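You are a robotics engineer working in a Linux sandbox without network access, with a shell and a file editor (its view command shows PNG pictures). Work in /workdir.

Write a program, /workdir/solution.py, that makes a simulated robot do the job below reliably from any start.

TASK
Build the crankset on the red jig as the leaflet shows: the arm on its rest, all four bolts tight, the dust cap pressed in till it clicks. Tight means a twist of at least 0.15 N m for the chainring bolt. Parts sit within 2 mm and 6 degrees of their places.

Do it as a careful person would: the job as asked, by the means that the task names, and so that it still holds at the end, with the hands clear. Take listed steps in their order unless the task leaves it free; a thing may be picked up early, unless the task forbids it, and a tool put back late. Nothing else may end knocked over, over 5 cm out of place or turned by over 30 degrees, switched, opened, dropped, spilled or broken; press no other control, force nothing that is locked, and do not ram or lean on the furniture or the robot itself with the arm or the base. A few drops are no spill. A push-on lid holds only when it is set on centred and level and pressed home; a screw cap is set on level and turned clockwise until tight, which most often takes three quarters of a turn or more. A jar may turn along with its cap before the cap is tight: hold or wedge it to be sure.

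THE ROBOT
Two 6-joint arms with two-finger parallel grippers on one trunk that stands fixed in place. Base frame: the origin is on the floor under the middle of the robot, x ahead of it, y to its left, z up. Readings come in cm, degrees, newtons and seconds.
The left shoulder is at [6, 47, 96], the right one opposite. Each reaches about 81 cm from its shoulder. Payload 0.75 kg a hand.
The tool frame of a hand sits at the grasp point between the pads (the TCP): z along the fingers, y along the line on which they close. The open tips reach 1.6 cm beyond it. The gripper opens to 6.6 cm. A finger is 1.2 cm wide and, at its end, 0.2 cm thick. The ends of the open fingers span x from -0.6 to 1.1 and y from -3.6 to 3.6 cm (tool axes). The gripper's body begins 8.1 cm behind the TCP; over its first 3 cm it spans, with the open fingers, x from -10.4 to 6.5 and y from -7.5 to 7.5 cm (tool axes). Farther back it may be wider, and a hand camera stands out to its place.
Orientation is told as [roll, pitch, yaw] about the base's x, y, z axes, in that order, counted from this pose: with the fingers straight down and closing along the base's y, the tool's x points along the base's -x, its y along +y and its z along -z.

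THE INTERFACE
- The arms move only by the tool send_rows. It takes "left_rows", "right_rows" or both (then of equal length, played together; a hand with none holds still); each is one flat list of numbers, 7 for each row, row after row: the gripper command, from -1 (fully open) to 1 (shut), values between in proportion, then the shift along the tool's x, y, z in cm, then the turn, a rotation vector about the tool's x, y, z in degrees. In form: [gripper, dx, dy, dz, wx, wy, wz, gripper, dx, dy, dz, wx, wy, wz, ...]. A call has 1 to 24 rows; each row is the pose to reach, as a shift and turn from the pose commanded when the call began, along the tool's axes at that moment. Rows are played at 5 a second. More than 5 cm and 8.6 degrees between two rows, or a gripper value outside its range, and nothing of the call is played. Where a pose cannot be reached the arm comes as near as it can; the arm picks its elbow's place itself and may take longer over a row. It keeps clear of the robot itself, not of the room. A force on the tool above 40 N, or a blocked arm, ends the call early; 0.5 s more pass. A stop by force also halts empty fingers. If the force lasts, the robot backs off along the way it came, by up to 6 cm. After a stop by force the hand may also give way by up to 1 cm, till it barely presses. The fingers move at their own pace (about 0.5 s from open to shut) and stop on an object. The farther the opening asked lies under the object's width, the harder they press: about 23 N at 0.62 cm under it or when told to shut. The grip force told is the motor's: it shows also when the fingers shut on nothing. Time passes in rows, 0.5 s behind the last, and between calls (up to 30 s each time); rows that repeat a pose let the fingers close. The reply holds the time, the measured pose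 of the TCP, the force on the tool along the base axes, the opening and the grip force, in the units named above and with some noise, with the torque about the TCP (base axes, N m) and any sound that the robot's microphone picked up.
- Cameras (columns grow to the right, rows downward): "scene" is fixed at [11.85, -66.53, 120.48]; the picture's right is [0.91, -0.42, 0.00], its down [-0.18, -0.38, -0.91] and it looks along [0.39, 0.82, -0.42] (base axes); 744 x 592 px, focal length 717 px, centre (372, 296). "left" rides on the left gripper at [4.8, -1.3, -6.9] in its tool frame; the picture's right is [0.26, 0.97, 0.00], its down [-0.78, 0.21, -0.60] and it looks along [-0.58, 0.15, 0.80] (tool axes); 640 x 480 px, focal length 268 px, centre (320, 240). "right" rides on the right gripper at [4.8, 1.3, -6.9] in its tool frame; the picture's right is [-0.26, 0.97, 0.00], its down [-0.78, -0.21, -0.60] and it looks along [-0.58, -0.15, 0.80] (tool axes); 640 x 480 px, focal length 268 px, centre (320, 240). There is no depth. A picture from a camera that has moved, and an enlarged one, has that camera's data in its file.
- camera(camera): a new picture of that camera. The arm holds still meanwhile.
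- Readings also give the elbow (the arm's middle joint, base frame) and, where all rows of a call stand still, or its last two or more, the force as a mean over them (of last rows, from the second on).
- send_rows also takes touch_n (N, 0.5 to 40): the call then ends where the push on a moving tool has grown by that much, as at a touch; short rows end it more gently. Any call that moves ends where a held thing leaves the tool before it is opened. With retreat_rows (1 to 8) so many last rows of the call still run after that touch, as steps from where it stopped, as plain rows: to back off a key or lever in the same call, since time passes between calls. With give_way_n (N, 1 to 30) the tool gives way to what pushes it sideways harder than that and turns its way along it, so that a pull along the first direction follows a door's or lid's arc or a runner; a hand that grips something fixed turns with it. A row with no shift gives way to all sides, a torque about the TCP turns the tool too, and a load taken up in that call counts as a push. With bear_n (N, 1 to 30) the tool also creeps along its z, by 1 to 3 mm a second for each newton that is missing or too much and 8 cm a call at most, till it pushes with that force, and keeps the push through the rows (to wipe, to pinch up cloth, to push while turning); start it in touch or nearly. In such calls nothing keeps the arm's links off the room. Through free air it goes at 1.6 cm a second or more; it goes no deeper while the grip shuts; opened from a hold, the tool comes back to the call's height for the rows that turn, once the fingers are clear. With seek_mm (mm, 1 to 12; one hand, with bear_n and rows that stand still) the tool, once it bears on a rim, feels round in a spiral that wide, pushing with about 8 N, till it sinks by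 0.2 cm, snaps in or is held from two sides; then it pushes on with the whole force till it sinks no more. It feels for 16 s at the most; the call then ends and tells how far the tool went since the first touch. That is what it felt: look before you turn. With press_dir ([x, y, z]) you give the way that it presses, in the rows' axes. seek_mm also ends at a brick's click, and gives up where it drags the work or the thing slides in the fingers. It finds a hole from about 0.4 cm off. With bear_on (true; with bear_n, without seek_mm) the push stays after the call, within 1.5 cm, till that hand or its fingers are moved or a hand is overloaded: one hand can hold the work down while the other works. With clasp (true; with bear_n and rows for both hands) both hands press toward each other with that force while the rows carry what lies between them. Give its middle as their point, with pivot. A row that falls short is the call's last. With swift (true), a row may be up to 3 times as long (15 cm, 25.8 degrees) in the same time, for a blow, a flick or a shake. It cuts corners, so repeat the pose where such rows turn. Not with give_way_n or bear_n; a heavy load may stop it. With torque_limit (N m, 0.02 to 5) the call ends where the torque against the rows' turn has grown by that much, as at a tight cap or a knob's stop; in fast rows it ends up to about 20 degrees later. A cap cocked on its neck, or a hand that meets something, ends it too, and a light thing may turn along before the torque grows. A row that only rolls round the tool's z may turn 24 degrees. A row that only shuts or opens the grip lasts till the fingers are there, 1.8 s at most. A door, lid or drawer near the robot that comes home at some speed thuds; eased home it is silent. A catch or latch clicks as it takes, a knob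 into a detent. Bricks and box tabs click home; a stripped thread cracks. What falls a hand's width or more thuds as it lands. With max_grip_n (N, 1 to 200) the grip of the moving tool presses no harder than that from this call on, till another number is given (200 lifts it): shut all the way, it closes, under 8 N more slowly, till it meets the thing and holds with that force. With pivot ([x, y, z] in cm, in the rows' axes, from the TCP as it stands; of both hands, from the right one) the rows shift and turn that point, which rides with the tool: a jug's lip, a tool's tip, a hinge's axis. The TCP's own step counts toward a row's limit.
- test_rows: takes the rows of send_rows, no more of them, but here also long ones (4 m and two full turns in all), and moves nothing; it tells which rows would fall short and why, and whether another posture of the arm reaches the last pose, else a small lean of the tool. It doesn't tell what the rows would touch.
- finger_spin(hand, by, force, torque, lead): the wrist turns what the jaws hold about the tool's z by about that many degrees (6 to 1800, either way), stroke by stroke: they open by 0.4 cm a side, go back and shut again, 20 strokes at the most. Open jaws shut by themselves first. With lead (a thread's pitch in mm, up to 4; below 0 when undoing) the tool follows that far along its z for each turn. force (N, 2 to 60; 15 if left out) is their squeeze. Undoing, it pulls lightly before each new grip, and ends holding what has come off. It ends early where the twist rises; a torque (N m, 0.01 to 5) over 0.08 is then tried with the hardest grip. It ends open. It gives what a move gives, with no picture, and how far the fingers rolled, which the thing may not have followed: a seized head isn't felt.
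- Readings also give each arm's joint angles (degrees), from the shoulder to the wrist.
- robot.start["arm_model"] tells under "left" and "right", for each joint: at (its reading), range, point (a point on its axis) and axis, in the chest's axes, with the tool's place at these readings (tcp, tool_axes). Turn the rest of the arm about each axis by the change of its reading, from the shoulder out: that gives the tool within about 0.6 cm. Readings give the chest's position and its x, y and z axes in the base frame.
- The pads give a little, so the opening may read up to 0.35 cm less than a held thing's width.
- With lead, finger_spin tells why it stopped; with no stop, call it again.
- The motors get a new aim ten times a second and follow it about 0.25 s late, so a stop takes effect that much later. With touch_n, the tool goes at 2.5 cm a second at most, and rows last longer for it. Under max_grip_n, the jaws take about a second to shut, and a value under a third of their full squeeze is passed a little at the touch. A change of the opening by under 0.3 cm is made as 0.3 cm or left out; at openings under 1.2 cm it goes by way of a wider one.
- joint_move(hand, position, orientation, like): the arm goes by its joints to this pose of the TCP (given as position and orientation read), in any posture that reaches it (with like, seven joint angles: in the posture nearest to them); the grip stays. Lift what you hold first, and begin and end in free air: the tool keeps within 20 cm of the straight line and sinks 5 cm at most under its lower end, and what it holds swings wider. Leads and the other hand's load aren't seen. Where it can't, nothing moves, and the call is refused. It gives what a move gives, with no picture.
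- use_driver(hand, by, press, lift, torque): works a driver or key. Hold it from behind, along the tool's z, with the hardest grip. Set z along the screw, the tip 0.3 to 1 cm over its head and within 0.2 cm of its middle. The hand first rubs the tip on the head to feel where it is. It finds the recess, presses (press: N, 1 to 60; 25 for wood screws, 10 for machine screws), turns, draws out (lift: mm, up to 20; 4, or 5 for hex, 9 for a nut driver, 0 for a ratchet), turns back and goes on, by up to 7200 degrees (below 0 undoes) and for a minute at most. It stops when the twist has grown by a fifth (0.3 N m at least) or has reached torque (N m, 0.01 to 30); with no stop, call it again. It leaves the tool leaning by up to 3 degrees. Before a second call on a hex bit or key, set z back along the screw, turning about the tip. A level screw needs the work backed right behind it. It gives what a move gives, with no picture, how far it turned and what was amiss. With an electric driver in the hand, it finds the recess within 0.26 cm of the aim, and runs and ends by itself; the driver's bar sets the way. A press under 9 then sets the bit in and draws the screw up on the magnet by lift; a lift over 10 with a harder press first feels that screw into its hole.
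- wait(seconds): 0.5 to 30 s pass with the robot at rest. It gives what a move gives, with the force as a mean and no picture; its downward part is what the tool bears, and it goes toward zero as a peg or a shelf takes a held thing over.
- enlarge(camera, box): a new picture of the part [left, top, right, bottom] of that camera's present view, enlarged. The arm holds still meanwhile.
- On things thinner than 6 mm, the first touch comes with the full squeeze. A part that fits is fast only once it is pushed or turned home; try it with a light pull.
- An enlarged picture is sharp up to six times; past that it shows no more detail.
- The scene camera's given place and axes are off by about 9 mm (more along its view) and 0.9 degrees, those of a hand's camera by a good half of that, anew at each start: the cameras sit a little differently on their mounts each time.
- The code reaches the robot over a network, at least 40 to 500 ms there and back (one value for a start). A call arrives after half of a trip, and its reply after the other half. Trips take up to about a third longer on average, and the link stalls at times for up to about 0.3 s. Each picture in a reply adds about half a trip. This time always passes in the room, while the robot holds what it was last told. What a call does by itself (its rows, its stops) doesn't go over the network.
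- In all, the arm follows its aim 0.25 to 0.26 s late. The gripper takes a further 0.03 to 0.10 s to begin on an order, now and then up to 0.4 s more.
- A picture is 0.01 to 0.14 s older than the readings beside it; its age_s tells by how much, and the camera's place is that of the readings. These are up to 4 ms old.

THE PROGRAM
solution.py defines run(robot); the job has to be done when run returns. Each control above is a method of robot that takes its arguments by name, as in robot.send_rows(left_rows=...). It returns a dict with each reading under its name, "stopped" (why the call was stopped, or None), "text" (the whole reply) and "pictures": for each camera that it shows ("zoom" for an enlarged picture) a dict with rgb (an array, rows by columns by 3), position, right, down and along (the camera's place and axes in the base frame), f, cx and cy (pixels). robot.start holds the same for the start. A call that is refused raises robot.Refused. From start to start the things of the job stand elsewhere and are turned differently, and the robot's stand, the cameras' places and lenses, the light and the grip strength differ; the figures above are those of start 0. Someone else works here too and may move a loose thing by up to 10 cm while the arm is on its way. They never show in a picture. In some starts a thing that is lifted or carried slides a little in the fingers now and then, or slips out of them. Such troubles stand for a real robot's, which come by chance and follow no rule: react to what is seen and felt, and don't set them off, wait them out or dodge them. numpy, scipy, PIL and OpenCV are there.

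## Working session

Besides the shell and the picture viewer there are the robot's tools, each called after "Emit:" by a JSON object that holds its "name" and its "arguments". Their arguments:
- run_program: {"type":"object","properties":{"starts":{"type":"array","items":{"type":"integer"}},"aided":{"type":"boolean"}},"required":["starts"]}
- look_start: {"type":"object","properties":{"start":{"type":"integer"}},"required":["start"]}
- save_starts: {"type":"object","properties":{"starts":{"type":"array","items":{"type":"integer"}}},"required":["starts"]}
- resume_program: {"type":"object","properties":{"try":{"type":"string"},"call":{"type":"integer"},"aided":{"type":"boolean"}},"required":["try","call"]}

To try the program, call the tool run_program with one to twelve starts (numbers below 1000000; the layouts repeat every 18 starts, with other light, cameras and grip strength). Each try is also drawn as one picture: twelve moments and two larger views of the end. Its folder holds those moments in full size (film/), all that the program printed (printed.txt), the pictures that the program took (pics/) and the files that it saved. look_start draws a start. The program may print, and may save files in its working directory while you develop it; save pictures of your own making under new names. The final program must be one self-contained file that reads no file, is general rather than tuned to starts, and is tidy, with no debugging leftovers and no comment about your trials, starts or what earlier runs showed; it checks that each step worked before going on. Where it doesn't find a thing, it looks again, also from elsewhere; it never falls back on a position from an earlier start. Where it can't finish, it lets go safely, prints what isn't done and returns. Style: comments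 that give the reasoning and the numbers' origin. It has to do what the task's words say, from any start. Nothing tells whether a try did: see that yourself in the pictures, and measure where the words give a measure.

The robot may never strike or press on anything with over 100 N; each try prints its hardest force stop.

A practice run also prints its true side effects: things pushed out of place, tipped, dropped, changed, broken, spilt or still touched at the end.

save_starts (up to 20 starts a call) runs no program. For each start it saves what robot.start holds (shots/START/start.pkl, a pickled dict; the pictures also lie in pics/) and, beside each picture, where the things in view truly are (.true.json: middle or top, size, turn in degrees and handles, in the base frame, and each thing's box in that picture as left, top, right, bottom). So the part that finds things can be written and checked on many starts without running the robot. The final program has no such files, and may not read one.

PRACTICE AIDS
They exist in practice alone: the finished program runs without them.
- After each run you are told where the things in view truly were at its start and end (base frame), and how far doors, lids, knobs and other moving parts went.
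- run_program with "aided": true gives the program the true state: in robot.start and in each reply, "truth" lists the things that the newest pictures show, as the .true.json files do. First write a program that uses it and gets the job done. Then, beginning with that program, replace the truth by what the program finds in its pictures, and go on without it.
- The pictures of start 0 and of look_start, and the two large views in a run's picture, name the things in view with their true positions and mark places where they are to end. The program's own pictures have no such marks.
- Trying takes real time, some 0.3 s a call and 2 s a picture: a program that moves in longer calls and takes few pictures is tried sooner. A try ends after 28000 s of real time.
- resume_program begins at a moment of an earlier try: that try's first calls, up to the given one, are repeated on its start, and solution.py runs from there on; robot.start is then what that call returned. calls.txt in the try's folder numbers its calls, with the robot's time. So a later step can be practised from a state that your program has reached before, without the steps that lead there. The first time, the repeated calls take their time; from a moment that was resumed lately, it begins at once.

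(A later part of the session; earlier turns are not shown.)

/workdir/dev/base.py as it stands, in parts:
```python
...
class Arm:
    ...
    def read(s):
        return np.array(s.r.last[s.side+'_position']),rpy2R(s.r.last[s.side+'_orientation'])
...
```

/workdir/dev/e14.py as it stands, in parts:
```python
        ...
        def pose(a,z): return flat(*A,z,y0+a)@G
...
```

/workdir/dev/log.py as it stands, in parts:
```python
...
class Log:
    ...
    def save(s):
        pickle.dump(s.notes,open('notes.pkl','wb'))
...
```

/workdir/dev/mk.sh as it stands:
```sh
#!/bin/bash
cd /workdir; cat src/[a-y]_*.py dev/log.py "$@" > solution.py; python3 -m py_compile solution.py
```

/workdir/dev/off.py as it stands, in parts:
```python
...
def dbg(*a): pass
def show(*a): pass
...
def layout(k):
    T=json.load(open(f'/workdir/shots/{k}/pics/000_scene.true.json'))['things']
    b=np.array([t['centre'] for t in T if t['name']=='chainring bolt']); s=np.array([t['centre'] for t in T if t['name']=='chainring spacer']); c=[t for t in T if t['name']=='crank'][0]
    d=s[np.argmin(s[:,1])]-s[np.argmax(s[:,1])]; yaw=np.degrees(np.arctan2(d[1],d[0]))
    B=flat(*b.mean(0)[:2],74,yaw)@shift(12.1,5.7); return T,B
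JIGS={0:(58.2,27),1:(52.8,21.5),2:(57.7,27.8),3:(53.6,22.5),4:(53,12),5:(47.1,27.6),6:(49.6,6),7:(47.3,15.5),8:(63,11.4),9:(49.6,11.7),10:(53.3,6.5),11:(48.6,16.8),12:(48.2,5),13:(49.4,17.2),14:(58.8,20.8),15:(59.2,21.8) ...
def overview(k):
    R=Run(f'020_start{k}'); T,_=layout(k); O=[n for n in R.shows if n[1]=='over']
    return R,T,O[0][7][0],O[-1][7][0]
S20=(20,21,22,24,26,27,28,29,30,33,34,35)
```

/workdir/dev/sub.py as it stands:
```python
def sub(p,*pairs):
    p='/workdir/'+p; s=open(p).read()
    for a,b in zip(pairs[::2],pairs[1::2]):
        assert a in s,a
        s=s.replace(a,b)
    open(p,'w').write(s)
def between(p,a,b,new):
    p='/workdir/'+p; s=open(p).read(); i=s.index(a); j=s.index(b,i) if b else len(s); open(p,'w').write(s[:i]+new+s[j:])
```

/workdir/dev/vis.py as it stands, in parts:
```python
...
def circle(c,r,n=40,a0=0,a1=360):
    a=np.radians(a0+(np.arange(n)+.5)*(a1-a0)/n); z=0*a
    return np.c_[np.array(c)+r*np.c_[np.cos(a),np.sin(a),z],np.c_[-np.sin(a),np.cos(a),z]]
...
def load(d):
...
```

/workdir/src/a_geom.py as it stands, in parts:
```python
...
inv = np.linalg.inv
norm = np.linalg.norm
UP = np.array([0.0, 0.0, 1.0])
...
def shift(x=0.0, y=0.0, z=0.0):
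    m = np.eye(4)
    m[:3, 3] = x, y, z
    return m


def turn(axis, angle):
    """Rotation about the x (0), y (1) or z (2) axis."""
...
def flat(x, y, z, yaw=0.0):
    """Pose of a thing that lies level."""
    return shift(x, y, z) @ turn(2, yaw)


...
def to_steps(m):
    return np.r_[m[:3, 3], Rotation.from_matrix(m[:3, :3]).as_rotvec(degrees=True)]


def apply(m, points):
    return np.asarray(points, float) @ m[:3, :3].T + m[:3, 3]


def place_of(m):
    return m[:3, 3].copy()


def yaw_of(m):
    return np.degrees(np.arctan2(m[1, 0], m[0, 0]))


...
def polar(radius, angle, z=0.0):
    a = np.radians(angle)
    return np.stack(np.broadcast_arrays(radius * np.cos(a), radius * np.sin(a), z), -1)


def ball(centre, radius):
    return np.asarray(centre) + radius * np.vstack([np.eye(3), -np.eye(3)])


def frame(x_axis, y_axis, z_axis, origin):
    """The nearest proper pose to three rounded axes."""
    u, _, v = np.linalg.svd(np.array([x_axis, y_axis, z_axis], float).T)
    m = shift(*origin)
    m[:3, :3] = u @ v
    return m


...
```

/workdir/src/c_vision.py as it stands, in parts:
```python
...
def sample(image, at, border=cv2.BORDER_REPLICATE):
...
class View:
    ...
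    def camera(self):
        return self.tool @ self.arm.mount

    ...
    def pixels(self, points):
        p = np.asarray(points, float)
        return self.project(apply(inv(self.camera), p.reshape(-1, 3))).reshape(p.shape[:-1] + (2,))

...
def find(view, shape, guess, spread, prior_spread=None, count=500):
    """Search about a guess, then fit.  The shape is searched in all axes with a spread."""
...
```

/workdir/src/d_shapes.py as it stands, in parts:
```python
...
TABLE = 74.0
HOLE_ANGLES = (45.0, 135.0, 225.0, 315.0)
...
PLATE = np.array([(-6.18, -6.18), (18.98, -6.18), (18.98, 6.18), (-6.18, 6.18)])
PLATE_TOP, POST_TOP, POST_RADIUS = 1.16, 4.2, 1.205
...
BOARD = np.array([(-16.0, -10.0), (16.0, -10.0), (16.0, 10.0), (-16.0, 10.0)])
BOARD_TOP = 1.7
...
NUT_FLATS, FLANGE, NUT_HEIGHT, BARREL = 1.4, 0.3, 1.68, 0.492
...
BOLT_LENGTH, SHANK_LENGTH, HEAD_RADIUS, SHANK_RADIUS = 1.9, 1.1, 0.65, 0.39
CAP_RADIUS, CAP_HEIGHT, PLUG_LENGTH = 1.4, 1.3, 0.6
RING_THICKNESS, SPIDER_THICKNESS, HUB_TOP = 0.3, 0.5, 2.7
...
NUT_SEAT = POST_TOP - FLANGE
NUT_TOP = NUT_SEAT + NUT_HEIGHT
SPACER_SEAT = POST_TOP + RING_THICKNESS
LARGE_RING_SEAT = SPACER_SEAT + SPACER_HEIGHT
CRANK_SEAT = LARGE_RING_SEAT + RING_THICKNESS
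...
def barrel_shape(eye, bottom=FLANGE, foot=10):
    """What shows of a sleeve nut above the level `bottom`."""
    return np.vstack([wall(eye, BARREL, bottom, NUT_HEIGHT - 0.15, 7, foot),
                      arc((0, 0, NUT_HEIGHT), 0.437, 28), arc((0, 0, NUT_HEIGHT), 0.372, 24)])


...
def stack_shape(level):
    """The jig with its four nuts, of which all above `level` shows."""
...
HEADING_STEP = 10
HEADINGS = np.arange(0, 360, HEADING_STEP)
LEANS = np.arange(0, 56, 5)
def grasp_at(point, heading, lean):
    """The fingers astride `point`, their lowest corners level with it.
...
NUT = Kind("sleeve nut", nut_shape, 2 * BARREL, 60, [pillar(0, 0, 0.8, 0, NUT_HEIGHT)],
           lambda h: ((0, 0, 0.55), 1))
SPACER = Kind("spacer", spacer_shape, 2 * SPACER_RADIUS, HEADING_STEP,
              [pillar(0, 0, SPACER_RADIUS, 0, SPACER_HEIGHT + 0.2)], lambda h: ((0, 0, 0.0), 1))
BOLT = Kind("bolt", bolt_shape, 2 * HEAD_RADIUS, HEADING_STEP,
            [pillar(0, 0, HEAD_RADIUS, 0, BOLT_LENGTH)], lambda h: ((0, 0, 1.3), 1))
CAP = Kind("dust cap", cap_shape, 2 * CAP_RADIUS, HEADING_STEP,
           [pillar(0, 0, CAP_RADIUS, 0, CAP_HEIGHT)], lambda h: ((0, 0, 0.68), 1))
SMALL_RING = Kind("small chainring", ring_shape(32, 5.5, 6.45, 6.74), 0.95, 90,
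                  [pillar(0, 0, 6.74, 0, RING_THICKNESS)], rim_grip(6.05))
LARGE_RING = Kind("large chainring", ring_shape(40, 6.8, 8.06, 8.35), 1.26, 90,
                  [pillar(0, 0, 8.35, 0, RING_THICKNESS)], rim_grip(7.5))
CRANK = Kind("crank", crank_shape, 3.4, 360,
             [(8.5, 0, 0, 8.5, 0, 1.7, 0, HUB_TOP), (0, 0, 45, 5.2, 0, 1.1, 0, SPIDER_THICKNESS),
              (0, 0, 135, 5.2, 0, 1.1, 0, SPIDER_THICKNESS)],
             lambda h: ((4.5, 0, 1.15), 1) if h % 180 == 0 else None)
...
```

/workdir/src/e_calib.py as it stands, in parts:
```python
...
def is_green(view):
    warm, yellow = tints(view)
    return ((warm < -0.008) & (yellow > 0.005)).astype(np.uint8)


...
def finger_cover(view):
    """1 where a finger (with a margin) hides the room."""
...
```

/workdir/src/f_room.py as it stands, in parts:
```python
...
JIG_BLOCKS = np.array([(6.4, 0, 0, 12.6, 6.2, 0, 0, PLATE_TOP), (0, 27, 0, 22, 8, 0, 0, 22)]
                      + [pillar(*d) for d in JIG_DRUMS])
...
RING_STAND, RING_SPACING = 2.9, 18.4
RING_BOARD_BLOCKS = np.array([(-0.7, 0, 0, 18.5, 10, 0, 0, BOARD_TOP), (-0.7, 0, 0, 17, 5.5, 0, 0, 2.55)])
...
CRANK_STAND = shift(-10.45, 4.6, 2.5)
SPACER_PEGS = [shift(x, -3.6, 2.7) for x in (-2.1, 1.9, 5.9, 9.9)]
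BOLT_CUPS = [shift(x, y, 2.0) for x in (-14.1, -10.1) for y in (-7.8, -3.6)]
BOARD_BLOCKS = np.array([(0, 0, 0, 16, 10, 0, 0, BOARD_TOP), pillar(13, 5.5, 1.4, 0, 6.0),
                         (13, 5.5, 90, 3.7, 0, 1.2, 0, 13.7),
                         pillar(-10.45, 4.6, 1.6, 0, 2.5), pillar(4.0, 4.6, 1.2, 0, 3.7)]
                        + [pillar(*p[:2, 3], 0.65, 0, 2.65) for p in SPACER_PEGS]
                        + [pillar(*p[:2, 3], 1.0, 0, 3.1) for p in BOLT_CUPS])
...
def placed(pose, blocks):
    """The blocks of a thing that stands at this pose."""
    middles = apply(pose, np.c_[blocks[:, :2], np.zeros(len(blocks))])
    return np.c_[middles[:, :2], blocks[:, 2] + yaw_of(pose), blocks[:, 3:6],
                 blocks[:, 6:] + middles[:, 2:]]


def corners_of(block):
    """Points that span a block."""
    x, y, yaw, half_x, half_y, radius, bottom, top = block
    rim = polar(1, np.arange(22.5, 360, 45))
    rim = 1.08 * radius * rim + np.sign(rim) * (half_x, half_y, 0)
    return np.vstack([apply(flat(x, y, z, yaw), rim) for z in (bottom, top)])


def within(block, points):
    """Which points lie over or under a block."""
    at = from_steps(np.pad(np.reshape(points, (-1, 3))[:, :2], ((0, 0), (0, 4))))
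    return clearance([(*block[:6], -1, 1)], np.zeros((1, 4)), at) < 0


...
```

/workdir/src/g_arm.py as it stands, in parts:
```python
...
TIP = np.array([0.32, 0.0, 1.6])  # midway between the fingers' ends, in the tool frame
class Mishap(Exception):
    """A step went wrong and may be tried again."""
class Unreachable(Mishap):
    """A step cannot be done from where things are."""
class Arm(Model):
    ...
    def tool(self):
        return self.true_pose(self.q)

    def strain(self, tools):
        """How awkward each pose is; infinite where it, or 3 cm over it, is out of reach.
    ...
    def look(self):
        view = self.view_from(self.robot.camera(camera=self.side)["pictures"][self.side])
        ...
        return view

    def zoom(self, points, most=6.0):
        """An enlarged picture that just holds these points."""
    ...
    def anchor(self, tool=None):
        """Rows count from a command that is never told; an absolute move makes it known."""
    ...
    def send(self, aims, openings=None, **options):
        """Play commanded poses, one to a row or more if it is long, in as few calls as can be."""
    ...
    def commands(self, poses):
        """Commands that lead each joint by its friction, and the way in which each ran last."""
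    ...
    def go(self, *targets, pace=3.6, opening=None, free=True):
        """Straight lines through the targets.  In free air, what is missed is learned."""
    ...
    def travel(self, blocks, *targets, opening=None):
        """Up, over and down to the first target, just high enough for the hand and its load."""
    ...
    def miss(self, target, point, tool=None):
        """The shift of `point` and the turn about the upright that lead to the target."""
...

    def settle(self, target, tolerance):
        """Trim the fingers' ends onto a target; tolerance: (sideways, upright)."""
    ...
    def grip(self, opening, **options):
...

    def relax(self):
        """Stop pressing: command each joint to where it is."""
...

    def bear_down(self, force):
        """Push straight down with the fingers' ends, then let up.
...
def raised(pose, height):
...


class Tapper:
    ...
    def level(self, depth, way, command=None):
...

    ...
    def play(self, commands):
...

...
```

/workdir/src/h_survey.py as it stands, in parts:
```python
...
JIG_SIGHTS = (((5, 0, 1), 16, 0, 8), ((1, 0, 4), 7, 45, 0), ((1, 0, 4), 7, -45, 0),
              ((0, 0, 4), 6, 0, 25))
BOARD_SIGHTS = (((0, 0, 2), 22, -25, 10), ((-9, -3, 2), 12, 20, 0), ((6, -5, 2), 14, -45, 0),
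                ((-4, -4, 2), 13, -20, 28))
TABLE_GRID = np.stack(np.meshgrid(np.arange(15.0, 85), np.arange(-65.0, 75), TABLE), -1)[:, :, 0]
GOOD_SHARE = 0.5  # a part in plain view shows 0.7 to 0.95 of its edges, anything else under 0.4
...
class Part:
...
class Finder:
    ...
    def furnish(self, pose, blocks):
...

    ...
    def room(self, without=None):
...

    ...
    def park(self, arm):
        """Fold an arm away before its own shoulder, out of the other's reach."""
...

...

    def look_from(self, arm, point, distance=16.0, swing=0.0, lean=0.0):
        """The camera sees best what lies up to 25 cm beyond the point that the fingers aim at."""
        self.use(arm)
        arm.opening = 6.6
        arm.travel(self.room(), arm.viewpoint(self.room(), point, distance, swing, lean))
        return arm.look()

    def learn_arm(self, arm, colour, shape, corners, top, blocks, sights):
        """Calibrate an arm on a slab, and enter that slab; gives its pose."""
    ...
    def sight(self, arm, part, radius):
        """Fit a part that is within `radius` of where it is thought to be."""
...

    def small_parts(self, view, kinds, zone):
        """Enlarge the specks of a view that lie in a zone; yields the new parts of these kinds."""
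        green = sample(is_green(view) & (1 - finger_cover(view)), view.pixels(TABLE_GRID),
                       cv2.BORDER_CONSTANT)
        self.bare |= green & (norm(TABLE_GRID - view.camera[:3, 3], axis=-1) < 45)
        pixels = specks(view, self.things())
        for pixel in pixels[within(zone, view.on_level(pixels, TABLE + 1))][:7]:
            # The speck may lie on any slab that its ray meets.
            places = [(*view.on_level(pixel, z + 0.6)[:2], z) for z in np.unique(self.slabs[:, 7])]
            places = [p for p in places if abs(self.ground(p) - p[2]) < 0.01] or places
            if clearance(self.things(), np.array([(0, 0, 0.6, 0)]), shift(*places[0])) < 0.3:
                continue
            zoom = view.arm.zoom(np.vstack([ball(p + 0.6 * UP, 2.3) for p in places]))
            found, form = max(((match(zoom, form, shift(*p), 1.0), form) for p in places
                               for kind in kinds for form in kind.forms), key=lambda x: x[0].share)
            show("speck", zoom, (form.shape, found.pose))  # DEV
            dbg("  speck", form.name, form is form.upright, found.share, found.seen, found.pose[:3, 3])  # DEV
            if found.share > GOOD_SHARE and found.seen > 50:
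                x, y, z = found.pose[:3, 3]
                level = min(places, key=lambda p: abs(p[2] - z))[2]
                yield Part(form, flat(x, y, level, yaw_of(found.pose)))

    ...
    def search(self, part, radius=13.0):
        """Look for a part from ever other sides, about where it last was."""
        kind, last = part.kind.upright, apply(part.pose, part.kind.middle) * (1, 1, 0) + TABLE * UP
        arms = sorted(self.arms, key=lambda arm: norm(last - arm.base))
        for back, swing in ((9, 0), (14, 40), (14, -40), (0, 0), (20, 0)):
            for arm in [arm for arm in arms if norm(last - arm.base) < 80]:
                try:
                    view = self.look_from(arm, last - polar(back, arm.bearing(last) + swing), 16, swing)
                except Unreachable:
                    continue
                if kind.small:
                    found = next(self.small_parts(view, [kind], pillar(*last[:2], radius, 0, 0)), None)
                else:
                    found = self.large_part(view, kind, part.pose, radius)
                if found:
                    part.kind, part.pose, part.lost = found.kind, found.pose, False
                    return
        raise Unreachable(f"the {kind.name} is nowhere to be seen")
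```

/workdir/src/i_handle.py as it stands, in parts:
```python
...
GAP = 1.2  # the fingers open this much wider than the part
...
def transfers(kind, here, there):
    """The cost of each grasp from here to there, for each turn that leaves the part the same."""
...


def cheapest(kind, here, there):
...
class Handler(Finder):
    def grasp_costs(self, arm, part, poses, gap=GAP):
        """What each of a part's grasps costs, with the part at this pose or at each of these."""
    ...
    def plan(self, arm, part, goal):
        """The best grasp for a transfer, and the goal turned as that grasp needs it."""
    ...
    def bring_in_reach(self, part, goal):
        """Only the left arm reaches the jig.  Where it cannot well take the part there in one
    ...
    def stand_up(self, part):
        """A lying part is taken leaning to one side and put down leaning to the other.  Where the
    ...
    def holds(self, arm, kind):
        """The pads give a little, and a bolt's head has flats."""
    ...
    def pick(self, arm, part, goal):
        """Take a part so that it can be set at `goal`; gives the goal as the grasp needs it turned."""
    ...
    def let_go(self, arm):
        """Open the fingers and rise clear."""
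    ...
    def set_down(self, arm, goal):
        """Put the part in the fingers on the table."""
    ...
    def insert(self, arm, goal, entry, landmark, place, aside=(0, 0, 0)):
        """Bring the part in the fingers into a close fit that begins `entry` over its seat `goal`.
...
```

View /tmp/a.png

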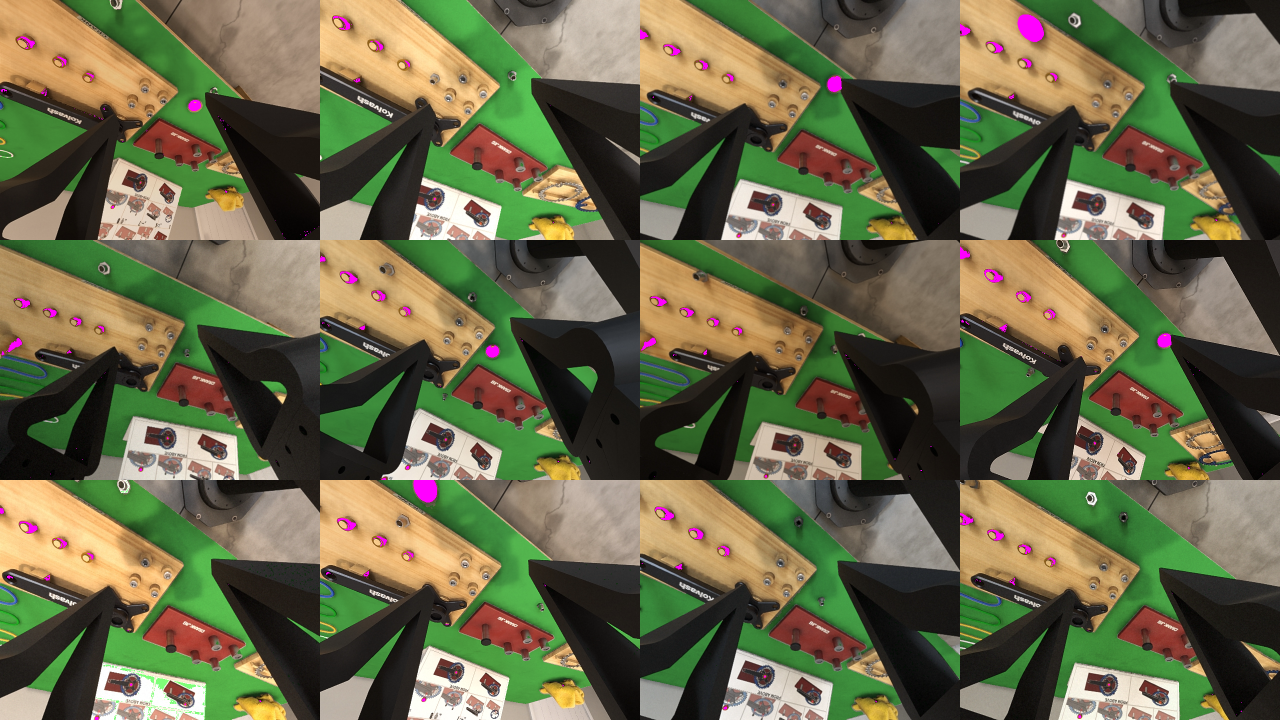

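```bash
cd /workdir && cat > /tmp/e.py <<'E'
exec(open('/workdir/dev/sub.py').read())
sub('src/h_survey.py',
'''        green = sample(is_green(view) & (1 - finger_cover(view)), view.pixels(TABLE_GRID),
                       cv2.BORDER_CONSTANT)
        self.bare |= green & (norm(TABLE_GRID - view.camera[:3, 3], axis=-1) < 45)
''','',
'''    def small_parts(self''','''    def map_table(self, view):
        green = sample(is_green(view) & (1 - finger_cover(view)), view.pixels(TABLE_GRID),
                       cv2.BORDER_CONSTANT)
        self.bare |= green & (norm(TABLE_GRID - view.camera[:3, 3], axis=-1) < 50)

    def small_parts(self''',
'((9, 0), (14, 40), (14, -40), (0, 0), (20, 0))','((2, 0), (-7, 0), (11, 0), (2, 45), (2, -45))',
'swing), 16, swing)','swing), 18, swing)',
'''distance=16.0, swing=0.0, lean=0.0):
        """The camera sees best what lies up to 25 cm beyond the point that the fingers aim at."""''',
'''distance, swing=0.0):
        """The camera sees a wide band across the point that the fingers aim at, 14 cm deep."""''',
'distance, swing, lean))\n        return arm.look()','distance, swing))\n        return arm.look()')
E
python3 /tmp/e.py
cat > src/j_job.py <<'E'
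# ---------------------------------------------------------------------------------------------
# The job, in the leaflet's order.
# ---------------------------------------------------------------------------------------------

TRIES = 7
TIGHT = 0.15  # N m, as the task asks
THREAD_PITCH = 0.125
BOLT_SEAT = CRANK_SEAT + SPIDER_THICKNESS - SHANK_LENGTH
THREAD_START = 0.3  # a bolt drops this far into its nut before the thread takes it
CAP_SEAT = CRANK_SEAT + HUB_TOP - PLUG_LENGTH

# Where loose parts may lie, and from where to look for them, in the crank board's frame.
LOOSE_ZONE = np.array([(-11, -2, 0, 36, 17.5, 0, 0, 0)])
STATIONS = ([("right", x, y) for x, y in ((-10, -10), (10, -10), (-26, -9), (13, 4), (-22, 7))]
            + [("left", x, y) for x, y in ((-26, -10), (-38, -6), (-24, 7))])


class Job(Handler):
    def __init__(self, robot):
        super().__init__(robot)
        self.jig = self.board = None
        self.doubts = []

    def steps(self):
        def four(text, step):
            return [(f"{text} {i + 1}", step, i) for i in range(4)]

        return ([("finding the jig and the crank board", self.get_bearings),
                 ("finding the sleeve nuts and the dust cap", self.survey)]
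                + four("sleeve nut", self.fit_nut)
                + [("finding the chainrings", self.find_rings),
                   ("small chainring", self.fit_plate, SMALL_RING, POST_TOP)]
                + four("spacer", self.fit_spacer)
                + [("large chainring", self.fit_plate, LARGE_RING, LARGE_RING_SEAT),
                   ("crank", self.fit_plate, CRANK, CRANK_SEAT)]
                + [step for pair in zip(four("bolt", self.fit_bolt), four("tightening bolt", self.tighten))
                   for step in pair]
                + [("dust cap", self.fit_cap), ("pressing the dust cap in", self.press_cap)])

    def of_kind(self, kind):
        return [part for part in self.parts if part.kind.upright is kind]

    def hole(self, i, level):
        """The i-th post, farthest first, at a height over the table; x points outward."""
        angle = sorted(HOLE_ANGLES, key=lambda a: -norm(apply(self.jig, polar(5.2, a)) - self.left.base))[i]
        return self.jig @ turn(2, angle) @ shift(5.2, 0, level)

    def get_bearings(self):
        for arm in self.arms:
            arm.anchor()
        if self.jig is None:
            self.jig = self.learn_arm(self.left, redness, jig_shape, PLATE, PLATE_TOP, JIG_BLOCKS,
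                                      JIG_SIGHTS)
        self.board = self.learn_arm(self.right, woodness, board_shape, BOARD, BOARD_TOP,
                                    BOARD_BLOCKS, BOARD_SIGHTS)
        self.parts = [Part(kind, self.board @ place) for kind, places in
                      ((SPACER, SPACER_PEGS), (BOLT, BOLT_CUPS), (CRANK, [CRANK_STAND]))
                      for place in places]

    def survey(self):
        def missing():
            return [kind for kind, count in ((NUT, 4), (CAP, 1)) if len(self.of_kind(kind)) < count]

        zone = placed(self.board, LOOSE_ZONE)[0]
        views = [(station, swing) for swing in (0, 45, -45) for station in STATIONS]
        for i, ((side, x, y), swing) in enumerate(views):
            if i >= 3 and not missing():  # the first three also show where the table is bare
                self.parts.sort(key=lambda part: norm(part.pose[:3, 3] - self.left.base))
                return
            try:
                view = self.look_from(getattr(self, side), apply(self.board, (x, y, 0)), 17, swing)
            except Unreachable:
                continue
            show("over", view)  # DEV
            self.map_table(view)
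            for part in self.small_parts(view, missing(), zone) if missing() else ():
                if part.kind.upright in missing():
                    self.parts.append(part)
                if not missing():
                    break
        if missing():
            raise Unreachable(f"a {missing()[0].name} is nowhere to be seen")

    def find_rings(self):
        """Their board lies beyond the jig's left end, the small ring first."""
        small = Part(SMALL_RING, self.jig @ shift(-20, -3, RING_STAND))
        self.search(small, 11)
        large = Part(LARGE_RING, shift(*polar(-RING_SPACING, yaw_of(self.jig))) @ small.pose)
        self.search(large, 9)
        x, y, _ = small.pose[:3, 3] - large.pose[:3, 3]
        middle = (small.pose[:2, 3] + large.pose[:2, 3]) / 2
        self.furnish(flat(*middle, TABLE, np.degrees(np.arctan2(y, x))), RING_BOARD_BLOCKS)
        self.parts += [small, large]

    def fit_part(self, part, goal, entry, landmark, place, aside=(0, 0, 0)):
        """Fetch a part, put it in its place, and look that it is there."""
        arm = self.left
        if part.lost:
            self.search(part)
        for _ in range(3):
            if part.kind is not part.kind.upright:
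                self.stand_up(part)
        if part.kind is not part.kind.upright:
            raise Mishap(f"the {part.kind.name} still lies on its side")
        self.bring_in_reach(part, goal)
        goal = self.pick(arm, part, goal)
        tapper = self.insert(arm, goal, entry, landmark, place, aside)
        if entry > 0.35:
            depth = tapper.play([tapper.level(d, 1) for d in np.linspace(0.5, entry + 0.1, 3)])[2]
            dbg("  seat", depth, entry)  # DEV
        arm.relax()
        self.let_go(arm)
        part.pose = goal
        found = self.sight(arm, part, 0.4)
        if found.share < 0.3:  # its neighbours hide some of it
            part.lost = True
            raise Mishap(f"the {part.kind.name} has not stayed in its place")
        if found.share > GOOD_SHARE and norm(found.pose[:3, 3] - goal[:3, 3]) > 0.3 + 0.3 * (part.kind is CAP):
            part.pose = found.pose
            raise Mishap(f"the {part.kind.name} is not seated")

    def fit_nut(self, i):
        post = flat(*self.hole(i, POST_TOP)[:3, 3], yaw_of(self.jig))
        self.fit_part(self.of_kind(NUT)[i], post @ flat(0, 0, -FLANGE, 30), FLANGE, post_shape, post)

    def fit_spacer(self, i):
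        self.fit_part(self.of_kind(SPACER)[i], self.hole(i, SPACER_SEAT), NUT_TOP - SPACER_SEAT,
                      lambda eye: barrel_shape(eye, SPACER_SEAT - NUT_SEAT), self.hole(i, NUT_SEAT))

    def fit_plate(self, kind, level):
        """A ring or the crank goes over all four nuts; the crank would hide them from the camera."""
        self.fit_part(self.of_kind(kind)[0], raised(self.jig, level), NUT_TOP - level,
                      stack_shape(level), self.jig, (-2.2 * (kind is CRANK), 0, 0))

    def fit_bolt(self, i):
        self.fit_part(self.of_kind(BOLT)[i], self.hole(i, NUT_TOP - THREAD_START), THREAD_START,
                      lobe_shape, self.hole(i, NUT_SEAT))

    def fit_cap(self):
        self.left.heard_click = False
        self.fit_part(self.of_kind(CAP)[0], raised(self.jig, CAP_SEAT + 0.3), 0.3, hub_shape,
                      raised(self.jig, CRANK_SEAT))

    def longest_stroke(self, part, poses):
        """The lean, and the headings from which and to which the fingers can turn a bolt."""
        cost, best = self.grasp_costs(self.left, part, poses, gap=1.0).max(0), (np.inf,)
        for span in range(30, 190, HEADING_STEP):
            worst = np.max([np.roll(cost, -k, 0) for k in range(span // HEADING_STEP + 1)], 0)
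            i, j = np.unravel_index(np.argmin(worst), worst.shape)
            best = min(best, (worst[i, j] + 500 / span, LEANS[j], HEADINGS[i] + span, HEADINGS[i]))
        if not np.isfinite(best[0]):
            raise Unreachable("the fingers have no room to turn a bolt")
        return best[1:]

    def tighten(self, i):
        """Run a bolt down with the fingers till they slip on it, then prove the twist."""
        arm, part, seat = self.left, self.of_kind(BOLT)[i], self.hole(i, BOLT_SEAT)
        part.pose = raised(seat, part.pose[2, 3] - seat[2, 3])
        lean, first, last = self.longest_stroke(part, np.array([part.pose, seat]))
        span, opening = first - last, BOLT.width + 1.0
        dbg("  strokes", lean, span)  # DEV

        def hand(heading, height):
            # The fingers' ends go to the head's very foot, since they creep up as they turn.
            return raised(seat, height) @ grasp_at((SHANK_LENGTH - 0.05) * UP, heading, lean)

        def head():
            """The bolt's pose, seen from above."""
            arm.travel(self.room(), raised(hand(first - span / 2, part.pose[2, 3] - seat[2, 3]), 3.2),
                       opening=opening)
            view = arm.zoom(ball(apply(part.pose, 1.3 * UP), 1.7))
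            found = max((find(view, head_shape, raised(seat, z), (0.08, 0.08, 0.15, 0.1, 0.1, 0.01))
                         for z in (0, 0.4, 0.8)), key=lambda f: f.share)
            show("head", view, (head_shape, found.pose))  # DEV
            dbg("  head", found.share, to_steps(inv(seat) @ found.pose))  # DEV
            return found.pose

        def strokes(heights, **options):
            rows, forth = [], np.linspace(first, last, span // 24 + 2)
            for height in heights:
                rows += ([(h, height, 0.0) for h in (first, *forth[1:], last)]
                         + [(h, height, opening) for h in (last, *forth[-2::-1], first)])
            aims, _ = arm.commands([hand(h, height) for h, height, _ in rows])
            arm.send(aims, [row[2] for row in rows], swift=True, **options)

        found = head()
        height = np.clip(found[2, 3] - seat[2, 3], 0, part.pose[2, 3] - seat[2, 3])
        seat = flat(*found[:2, 3], seat[2, 3], yaw_of(seat))
        arm.go(raised(hand(first, height), 2.5), hand(first, height), pace=2.5)
        # The bolt follows nearly all of a stroke; two more turns are to spare.
        step = THREAD_PITCH * span / 360
        strokes(np.arange(height, -2 * THREAD_PITCH, -step).clip(0))
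        part.pose, proved = seat, False
        try:
            strokes([0] * (2 + 120 // span), torque_limit=TIGHT)
        except Mishap as stop:
            dbg("  stop", stop, arm.reply["left_ft_torque"], arm.reply["left_grip_force"])  # DEV
            proved = "torque" in str(stop)
        arm.grip(opening)
        arm.go(raised(arm.tool, 3), free=False)
        arm.anchor()
        found = head()
        if found[2, 3] - seat[2, 3] > 0.25:
            part.pose = found
            raise Mishap("a bolt has not gone all the way down")
        if not proved:
            self.doubts.append(f"bolt {i + 1} is down, but its twist could not be proved")

    def press_cap(self):
        """Shut fingers press on the cap's middle, harder each time, till it clicks."""
        arm, part = self.left, self.of_kind(CAP)[0]
        grasp, _ = self.plan(arm, part, part.pose)
        arm.travel(self.room(), raised(part.pose @ grasp, 3.5), opening=CAP.width + GAP)
        found = self.sight(arm, part, 0.5)
        target = raised(found.pose @ grasp, CAP_HEIGHT - 0.68 + 0.1)
        arm.go(raised(target, 1.5), opening=0.0)
        for force in (8, 14, 20, 26):
            if arm.heard_click:
                break
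            arm.go(raised(target, 0.6), target, pace=1.0, free=False)
            arm.settle(target, (0.15, 0.2))
            arm.bear_down(force)
            dbg("  pressed", force, arm.miss(target, TIP), arm.reply["text"][-150:] if arm.heard_click else "")  # DEV
        arm.go(raised(target, 3.0), free=False)
        arm.grip(CAP.width + GAP)
        self.sight(arm, part, 0.5)  # DEV
        if not arm.heard_click:
            raise Mishap("the dust cap has not clicked")

    def recover(self):
        """After a mishap: get the hands clear, and put down whatever they still hold."""
        for arm in self.arms:
            part = arm.load
            if part and not self.holds(arm, part.kind):
                x, y, _ = place_of(arm.tool @ arm.held)
                part.pose, part.lost, arm.load = flat(x, y, part.pose[2, 3]), True, None
            if not arm.load:
                arm.grip(min(6.6, max(arm.opening, arm.width + 0.8, 2.0)))
            if arm.tool[2, 3] < TABLE + 20:
                arm.go(raised(arm.tool, 3.0), pace=1.5, free=False)
            arm.anchor()
            if arm.load and part.kind.small:
                spots, cost = self.spots(part, [arm])
                goals = spots[:, None] @ np.array([turn(2, a) for a in range(0, 360, 30)])
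                cost = cost[:, None] + arm.strain(goals @ inv(arm.held))
                self.set_down(arm, goals[np.unravel_index(np.argmin(cost), cost.shape)])
            elif arm.load:
                self.set_down(arm, part.pose)

    def persist(self, step, *arguments):
        for attempt in range(TRIES):
            try:
                if attempt:
                    self.recover()
                return step(*arguments)
            except Mishap as mishap:
                if isinstance(mishap, Unreachable) or attempt == TRIES - 1:
                    raise
                print(f"Trying again: {mishap}.")
                dbg("MISHAP", mishap)  # DEV

    def withdraw(self):
        """Empty hands, away from the work."""
        for action in (self.recover, lambda: self.park(self.left), lambda: self.park(self.right)):
            try:
                self.persist(action)
            except Mishap as mishap:
                print(f"While withdrawing: {mishap}.")


E
cat > src/z_run.py <<'E'
def run(robot):
    job = Job(robot)
    steps = job.steps()
    try:
        while steps:
            job.persist(*steps[0][1:])
            steps.pop(0)
    except Mishap as mishap:
        print(f"Giving up: {mishap}.")
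    job.withdraw()
    undone = job.doubts + [step[0] for step in steps]
    print("Not done: " + "; ".join(undone) + "." if undone else "The crankset is built.")
E
cat > dev/main.py <<'E'
import traceback
KINDS=[f for k in(NUT,SPACER,BOLT,CAP,SMALL_RING,LARGE_RING,CRANK) for f in k.forms]
class Pk(pickle.Pickler):
    def persistent_id(s,o):
        if isinstance(o,Kind): return ('k',KINDS.index(o))
        if isinstance(o,Log): return ('r',0)
        if isinstance(o,dict) and 'left_position' in o: return ('y',0)
        for c in (Job,Arm,Part):
            if o is c: return ('c',c.__name__)
class Un(pickle.Unpickler):
    def persistent_load(s,p): return KINDS[p[1]] if p[0]=='k' else ROBOT if p[0]=='r' else ROBOT.start if p[0]=='y' else globals()[p[1]]
def run(robot):
    robot=Log(robot); first=0
    try:
        job=Job(robot)
        if RESUME: job,first=Un(open(RESUME,'rb')).load()
        steps=job.steps(); i=first
        try:
            for i in ORDER(job,steps,first):
                Pk(open('ck%02d_%d.pkl'%(i,robot.n),'wb')).dump((job,i)); dbg('==',i,steps[i][0]); job.persist(*steps[i][1:]); robot.save()
            print('DONE',job.doubts)
        except Mishap as e: print('GIVE UP at',steps[i][0],e); dbg('GIVE UP',e)
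        job.withdraw(); dbg('END')
    except Exception: print(traceback.format_exc()[-900:])
    finally: robot.save()
def ORDER(job,steps,first): return range(first,len(steps))
RESUME=None
E
cat > dev/plan18.py <<'E'
"""dry run of the planner on all layouts"""
exec(open('/workdir/dev/off.py').read())
class Fake:
    Refused=Exception; notes=[]
def world(k):
    T,B=layout(k); r=Fake(); r.start=pickle.load(open(f'/workdir/shots/{k}/start.pkl','rb')); H=Job(r)
    JY={}
    H.board=B; H.jig=J=flat(*JIGS[k],74,JY.get(k,yaw_of(B)))
    for kk in (k+18,):
        if kk in S20: _,_,H.jig,H.board=overview(kk); J,B=H.jig,H.board
    H.furnish(J,JIG_BLOCKS); H.furnish(B,BOARD_BLOCKS)
    H.parts=[Part(kind,B@place) for kind,places in((SPACER,SPACER_PEGS),(BOLT,BOLT_CUPS),(CRANK,[CRANK_STAND])) for place in places]
    seen=[]
    for kk in (k,k+18):
        for f in glob.glob(f'/workdir/shots/{kk}/pics/*.true.json'):
            for t in json.load(open(f))['things']:
                if any(t['name']==s['name'] and norm(np.array(t['centre'])-s['centre'])<1 for s in seen): continue
                seen.append(t)
    for t in seen:
        x,y,z=t['centre']; lv=74+1.7*(z>75.6)
        if t['name']=='sleeve nut': H.parts.append(Part(NUT.forms[t['tilt']>45],flat(x,y,lv,t['yaw'])))
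        if t['name']=='dust cap': H.parts.append(Part(CAP,flat(x,y,lv)))
        if 'chainring'==t['name'][6:]: H.parts.append(Part(SMALL_RING if t['name'][0]=='s' else LARGE_RING,flat(x,y,76.9,t['yaw'])))
    s,l=H.of_kind(SMALL_RING)[0],H.of_kind(LARGE_RING)[0]; d=s.pose[:3,3]-l.pose[:3,3]
    H.furnish(flat(*(s.pose+l.pose)[:2,3]/2,74,np.degrees(np.arctan2(d[1],d[0]))),RING_BOARD_BLOCKS)
    g=apply(inv(B),TABLE_GRID.reshape(-1,3)); ok=(g[:,1]>-15)&(g[:,1]<15)&(g[:,0]<28)&(g[:,0]>-50)
    for b in H.slabs[1:]: ok&=~within(b,TABLE_GRID)
    H.bare=ok.reshape(H.bare.shape).astype('u1'); H.parts.sort(key=lambda p:norm(p.pose[:3,3]-H.left.base))
    return H
def dry(k):
    H=world(k); out=[]
    def best(arm,part,goal):
        t=transfers(part.kind,*(H.grasp_costs(arm,part,p) for p in(part.pose,goal))); i=np.unravel_index(np.argmin(t),t.shape); return '%s%.0f/%d'%(arm.side[0],t[i],LEANS[i[2]])
    def move(arm,part,goal): out.append(best(arm,part,goal)+'>'); part.pose=goal
    H.move=move
    def fit_part(part,goal,*a):
        for _ in range(3):
            if part.kind is not part.kind.upright: out.append('U'); H.stand_up(part)
        H.bring_in_reach(part,goal); out.append(best(H.left,part,goal)+' '); part.pose=H.plan(H.left,part,goal)[1]
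    H.fit_part=fit_part
    def tighten(i):
        p=H.of_kind(BOLT)[i]; s=H.hole(i,BOLT_SEAT); l,a,b=H.longest_stroke(p,np.array([raised(s,.74),s])); out.append('[%d/%d] '%(a-b,l)); p.pose=s
    for n,f,*a in H.steps()[2:-1]:
        if 'finding' in n: continue
        if n[-1] not in '234' and 'tight' not in n: out.append('\n     '*(n[:4] in('bolt',))+n[:2].upper()+':')
        try: (tighten if 'tight' in n else f)(*a)
        except (Mishap,IndexError) as e: out.append('XXX ')
    print('%2d'%k,''.join(out),flush=True)
if __name__=='__main__':
    for k in map(int,sys.argv[1:]): t=time.time(); dry(k)
E
dev/mk.sh dev/main.py; time (python3 dev/plan18.py 0 1 2 3 4 5 6 7 8 > /tmp/o1 & python3 dev/plan18.py 9 10 11 12 13 14 15 16 17 > /tmp/o2; wait); cat /tmp/o1 /tmp/o2
```

```text
 0 SL:l2/20 r2/15>l0/10 r1/15>l0/5 r2/15>l0/0 SM:l0/0 SP:r1/20>l1/15 r1/20>l0/10 r1/20>l0/5 r1/15>l0/0 LA:l0/5 CR:XXX 
     BO:l1/20 [100/25] l1/20 [130/20] l2/20 [180/0] l3/25 [180/0] DU:l0/10 
 1 SL:l0/10 l0/5 r0/10>l0/5 r0/5>l0/10 SM:l0/0 SP:r0/5>l1/10 r0/10>l0/5 r0/5>l0/10 r1/10>l0/5 LA:l0/0 CR:r5/30>l1/5 
     BO:l2/20 [70/0] l3/25 [180/0] l3/30 [80/20] r0/10>l0/5 [180/0] DU:r0/0>l0/10 
 2 SL:l1/15 l2/25 r1/10>l1/15 UXXX SM:l0/0 SP:r1/10>l1/20 r1/10>l1/15 r1/15>l1/10 r1/15>l0/10 LA:l0/0 CR:XXX 
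     BO:l1/20 [100/25] l1/20 [120/20] l1/20 [180/0] l2/25 [180/0] DU:l0/10 
 3 SL:l1/15 r0/10>l0/5 r3/20>l0/0 r7/40>l0/0 SM:l0/0 SP:r0/10>l1/15 r0/10>l0/5 r0/10>l0/0 r1/10>l0/0 LA:l0/0 CR:r5/35>l1/5 
     BO:l1/15 [70/0] l1/20 [180/0] l2/20 [80/20] l3/25 [180/0] DU:r1/5>l0/5 
 4 SL:r0/0>l2/25 r0/5>l1/15 r0/0>l1/15 r3/25>l0/0 SM:l0/5 SP:r0/0>l2/25 r0/0>l1/15 r0/5>l1/10 r1/10>l0/5 LA:l0/5 CR:r2/20>l3/20 
     BO:l5/30 XXX r0/0>l1/15 [110/25] r0/0>l1/15 [70/25] r0/5>l0/5 [180/0] DU:l1/20 
 5 SL:l0/0 r1/10>l0/0 r1/10>l0/0 r1/10>l0/0 SM:l0/0 SP:r0/10>l0/0 r0/10>l0/0 r1/10>l0/0 r1/10>l0/0 LA:l0/0 CR:l11/45 
     BO:l0/10 [70/0] l1/15 [180/0] l1/15 [90/20] l2/20 [180/0] DU:l0/0 
 6 SL:l2/25 r0/0>l1/15 Ur2/0>Ur5/30>l2/25 r0/0>l0/5 SM:l0/5 SP:r0/0>l2/25 r0/0>l1/15 r0/0>l1/15 r1/10>l0/0 LA:l0/0 CR:r0/0>l3/20 
     BO:r0/0>l4/25 XXX r0/0>l1/15 [110/20] r0/0>l1/15 [70/25] r0/0>l0/5 [180/0] DU:r0/0>l1/15 
 7 SL:l0/10 l0/5 XXX r1/0>l0/5 SM:l0/0 SP:r0/0>l0/10 r0/0>l0/5 r0/5>l0/0 r1/10>l0/0 LA:l0/0 CR:r3/25>l0/5 
     BO:l1/20 [70/0] l2/25 [180/0] l2/25 [80/20] r0/0>l0/5 [180/0] DU:l2/25 
 8 SL:l9/40 r0/10>l4/35 XXX r7/40>l1/20 SM:l3/25 SP:r0/10>l8/40 r0/10>l4/35 r0/10>l3/30 r1/15>l3/30 LA:l2/25 CR:XXX 
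     BO:l9/45 [60/50] r1/15>l4/35 [70/45] r0/10>l3/35 [80/40] r0/10>l1/25 [90/30] DU:l4/30 
 9 SL:r0/0>l1/15 r2/25>l0/5 r0/0>l0/5 r1/0>l0/5 SM:l0/0 SP:r0/0>l1/15 r0/0>l0/5 r0/0>l0/5 r1/10>l0/0 LA:l0/0 CR:r1/10>l1/15 
     BO:l4/25 [50/10] r0/0>l0/5 [180/0] r0/0>l0/5 [80/20] r0/5>l0/0 [180/0] DU:l1/20 
10 SL:l3/30 l4/35 r1/5>l1/20 r0/0>l0/10 SM:l1/10 SP:r0/0>l4/30 r0/5>l2/20 r0/5>l1/20 r1/10>l0/10 LA:l1/10 CR:r1/10>l6/30 
     BO:r0/10>l6/30 XXX r0/0>l2/25 [100/25] r0/5>l2/20 [70/35] r0/5>l0/10 [130/15] DU:l1/25 
11 SL:r0/0>l0/10 r0/10>l0/0 r0/0>l0/5 r6/35>l0/0 SM:l0/0 SP:r0/5>l0/10 r0/5>l0/5 r0/5>l0/5 r1/10>l0/0 LA:l0/0 CR:r3/25>l1/5 
     BO:l1/15 [70/0] l2/25 [180/0] l2/25 [80/20] r0/5>l0/5 [180/0] DU:l0/0 
12 SL:r0/0>l2/25 r0/0>l1/10 r1/0>l0/10 UXXX SM:l0/0 SP:r0/0>l2/25 r0/0>l1/10 r0/0>l0/10 r1/10>l0/0 LA:l0/0 CR:r1/10>l5/15 
     BO:r0/0>l3/25 XXX r0/0>l1/15 [130/20] r0/0>l1/15 [70/20] r0/5>l0/0 [180/0] DU:r1/0>l1/15 
13 SL:l0/10 l2/25 r0/5>l0/10 r6/35>l0/0 SM:l0/0 SP:r0/5>l0/10 r0/5>l0/10 r0/5>l0/10 r1/10>l0/5 LA:l0/0 CR:r5/30>l1/5 
     BO:l1/15 [70/0] l2/25 [180/0] l2/25 [80/20] r0/5>l0/10 [180/0] DU:l0/0 
14 SL:l3/25 l1/15 l3/25 r2/15>l0/5 SM:l0/10 SP:r1/20>l2/25 r1/15>l1/20 r1/15>l0/10 r1/15>l0/5 LA:l0/5 CR:r9/45>l4/20 
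     BO:l3/25 [30/20] l3/30 [110/25] l3/30 [80/25] r1/20>l0/5 [180/0] DU:l1/20 
15 SL:l2/20 r0/10>l1/15 r0/5>l1/20 r4/20>l0/10 SM:l0/5 SP:r1/10>l2/25 r1/15>l1/15 r1/15>l0/10 r1/15>l0/5 LA:l0/5 CR:XXX 
     BO:l1/25 [90/30] l2/30 [110/25] l3/30 [180/0] r1/20>l0/10 [180/0] DU:r0/10>l1/15 
16 SL:l1/20 r0/0>l0/5 r0/0>l0/5 r1/0>l0/5 SM:l0/0 SP:r0/0>l1/20 r0/0>l0/10 r0/0>l0/5 r1/10>l0/0 LA:l0/0 CR:r1/10>l2/15 
     BO:l3/25 [40/10] l3/30 [180/0] r0/0>l0/10 [80/20] r0/0>l0/5 [180/0] DU:r0/0>l0/10 
17 SL:l3/30 r2/15>l1/15 r2/15>l1/15 r3/20>l1/15 SM:l0/5 SP:r1/20>l1/20 r1/20>l1/15 r1/20>l1/15 r1/15>l1/15 LA:l0/5 CR:XXX 
     BO:l3/30 [100/35] r1/20>l1/15 [110/25] r1/20>l1/15 [180/0] r1/20>l1/15 [180/0] DU:l0/10 
real	2m45.296s
user	5m14.622s
sys	0m3.144s
```

```bash
cd /workdir && tail -22 runs/014_start1/dbg.txt | cut -c1-170; cat > dev/map.py <<'E'
__name__='x'; exec(open('/workdir/dev/plan18.py').read())
def mapim(H,extra=(),s=6,x0=28,x1=78,y0=-55,y1=50):
    im=np.full(((x1-x0)*s,(y1-y0)*s,3),255,'u1'); f=lambda p:np.c_[(y1-p[:,1])*s,(x1-p[:,0])*s].astype(np.int32)
    for p in f(TABLE_GRID[H.bare>0]): cv2.circle(im,tuple(p.tolist()),3,(190,240,190),-1)
    for b in H.room()[1:]: cv2.polylines(im,[cv2.convexHull(f(corners_of(b)))],True,(0,0,0))
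    for b,c in extra: cv2.polylines(im,[cv2.convexHull(f(corners_of(b)))],True,c)
    for a in H.arms:
        for r in (60,70): cv2.polylines(im,[f(a.base+polar(r,np.arange(-90,90,2)))],False,(255,120,0))
    return im
E
cat > /tmp/b.py <<'E'
exec(open('/workdir/dev/map.py').read())
ims=[]
for k in (0,2,15,17,8,7):
    H=world(k); c=H.of_kind(CRANK)[0]; ims.append(mapim(H)); H.parts=[p for p in H.parts if p.kind in(BOLT,CAP,CRANK)]
    here=H.grasp_costs(H.right,c,c.pose); there=H.grasp_costs(H.left,c,raised(H.jig,CRANK_SEAT))
    print(k,'here',here[CRANK.taken].round(0)[1],'there',there[CRANK.taken].round(0)[0])
    sp,cost=H.spots(c,H.arms); r=cheapest(CRANK,here,H.grasp_costs(H.right,c,sp)); l=cheapest(CRANK,H.grasp_costs(H.left,c,sp),there); print('  ',len(sp),np.isfinite(cost).sum(),np.isfinite(cost+r).sum(),np.isfinite(cost+l).sum(),np.isfinite(r+l).sum())
cv2.imwrite('/tmp/a.png',np.vstack([np.hstack(ims[i:i+2]) for i in (0,2,4)]))
E
rm -f /tmp/a.png; python3 /tmp/b.py
```

```text
[132 433]   grasp 1.045 lean 10.185 q [ 32.21  52.05  58.73   9.72  64.06 -63.18]
[134 436]      tap [0.74 1.12 3.3 ] -0.081
[135 438]      tap [1.15 0.45 1.51] 0.15
[136 439]      tap [ 0.5  -0.16  0.21] 0.068
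[137 440]   gripped [0.05 0.01 0.02 0.07] width 3.22 32.6
[140 445]   load 0.637 [ 0.03 -0.01 -0.02 -0.12 -0.53  0.1 ]
[142 448]   down [-0.23 -0.13 -0.55  0.37] [-8.4, -12.2, 19.1]
[148 460]   sight crank 0.551 [ 0.07 -0.21  0.22 -0.05 -0.47 -0.21]
[148 460]   grasp 1.091 lean 10.473 q [-54.14  53.81  60.2   -6.38  59.2   39.87]
[150 463]      tap [ 1.12 -0.1   2.63] -0.067
[151 464]      tap [-2.61  0.03 -1.66] -0.172
[152 466]      tap [-1.56  0.42 -2.75] 0.345
[153 468]      tap [0.61 0.25 1.38] 0.071
[154 469]   gripped [ 0.06 -0.04  0.14  0.07] width 3.22 32.7
[155 470]  held ([38.0, -3.2, 77.5], 2, -91.0, [75.7, 79.3])
[157 474]   load 0.684 [ 0.01 -0.    0.02  0.57 -2.27  0.26]
[157 474]   mark 0.311 [-0.04 -0.11  0.01  0.01 -0.01  0.04] tilt 2.213
[159 477]      tap [ 0.07 -0.18  0.4 ] -0.131
[160 478]      tap [-1.12 -0.08  3.89] 0.251
[161 480]  seat [-0.1   0.05  0.44  0.26] 0.425
[165 484]   sight crank 0.558 [ 0.04  0.03 -0.03 -0.17 -0.11 -0.4 ]
[165 484]  END [52.86 21.47 79.16] ([53.0, 14.6, 80.6], 0, -90.0, [79.2, 82.0])
0 here [inf inf inf inf  5.  4.  4.  3.  4.  4.  5. inf] there [3. 2. 2. 1. 1. 1. 2. 2. 3. 4. 4. 5.]
   700 0 0 0 161
2 here [inf inf inf inf inf inf inf  5.  5.  5.  6. inf] there [3. 2. 2. 1. 1. 2. 2. 2. 3. 4. 4. 5.]
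   504 0 0 0 73
15 here [inf inf inf inf  5.  4.  3.  3.  3.  4.  5. inf] there [inf  4.  3.  3.  2.  2.  2.  3.  3.  4.  4.  5.]
   700 2 0 2 166
17 here [inf inf inf inf  4.  4.  4.  4.  4.  4.  5. inf] there [inf  4.  3.  3.  2.  2.  2.  2.  3.  4.  4.  5.]
   700 0 0 0 129
8 here [inf inf inf inf  5.  4.  4.  4.  4.  5.  6. inf] there [inf inf inf inf inf inf inf inf inf inf inf inf]
   700 3 0 0 0
7 here [ 0.  0.  0.  1.  1.  1.  2.  3.  3.  4.  6. inf] there [1. 0. 0. 1. 1. 1. 2. 2. 3. 4. 5. 6.]
   700 21 21 21 585
```

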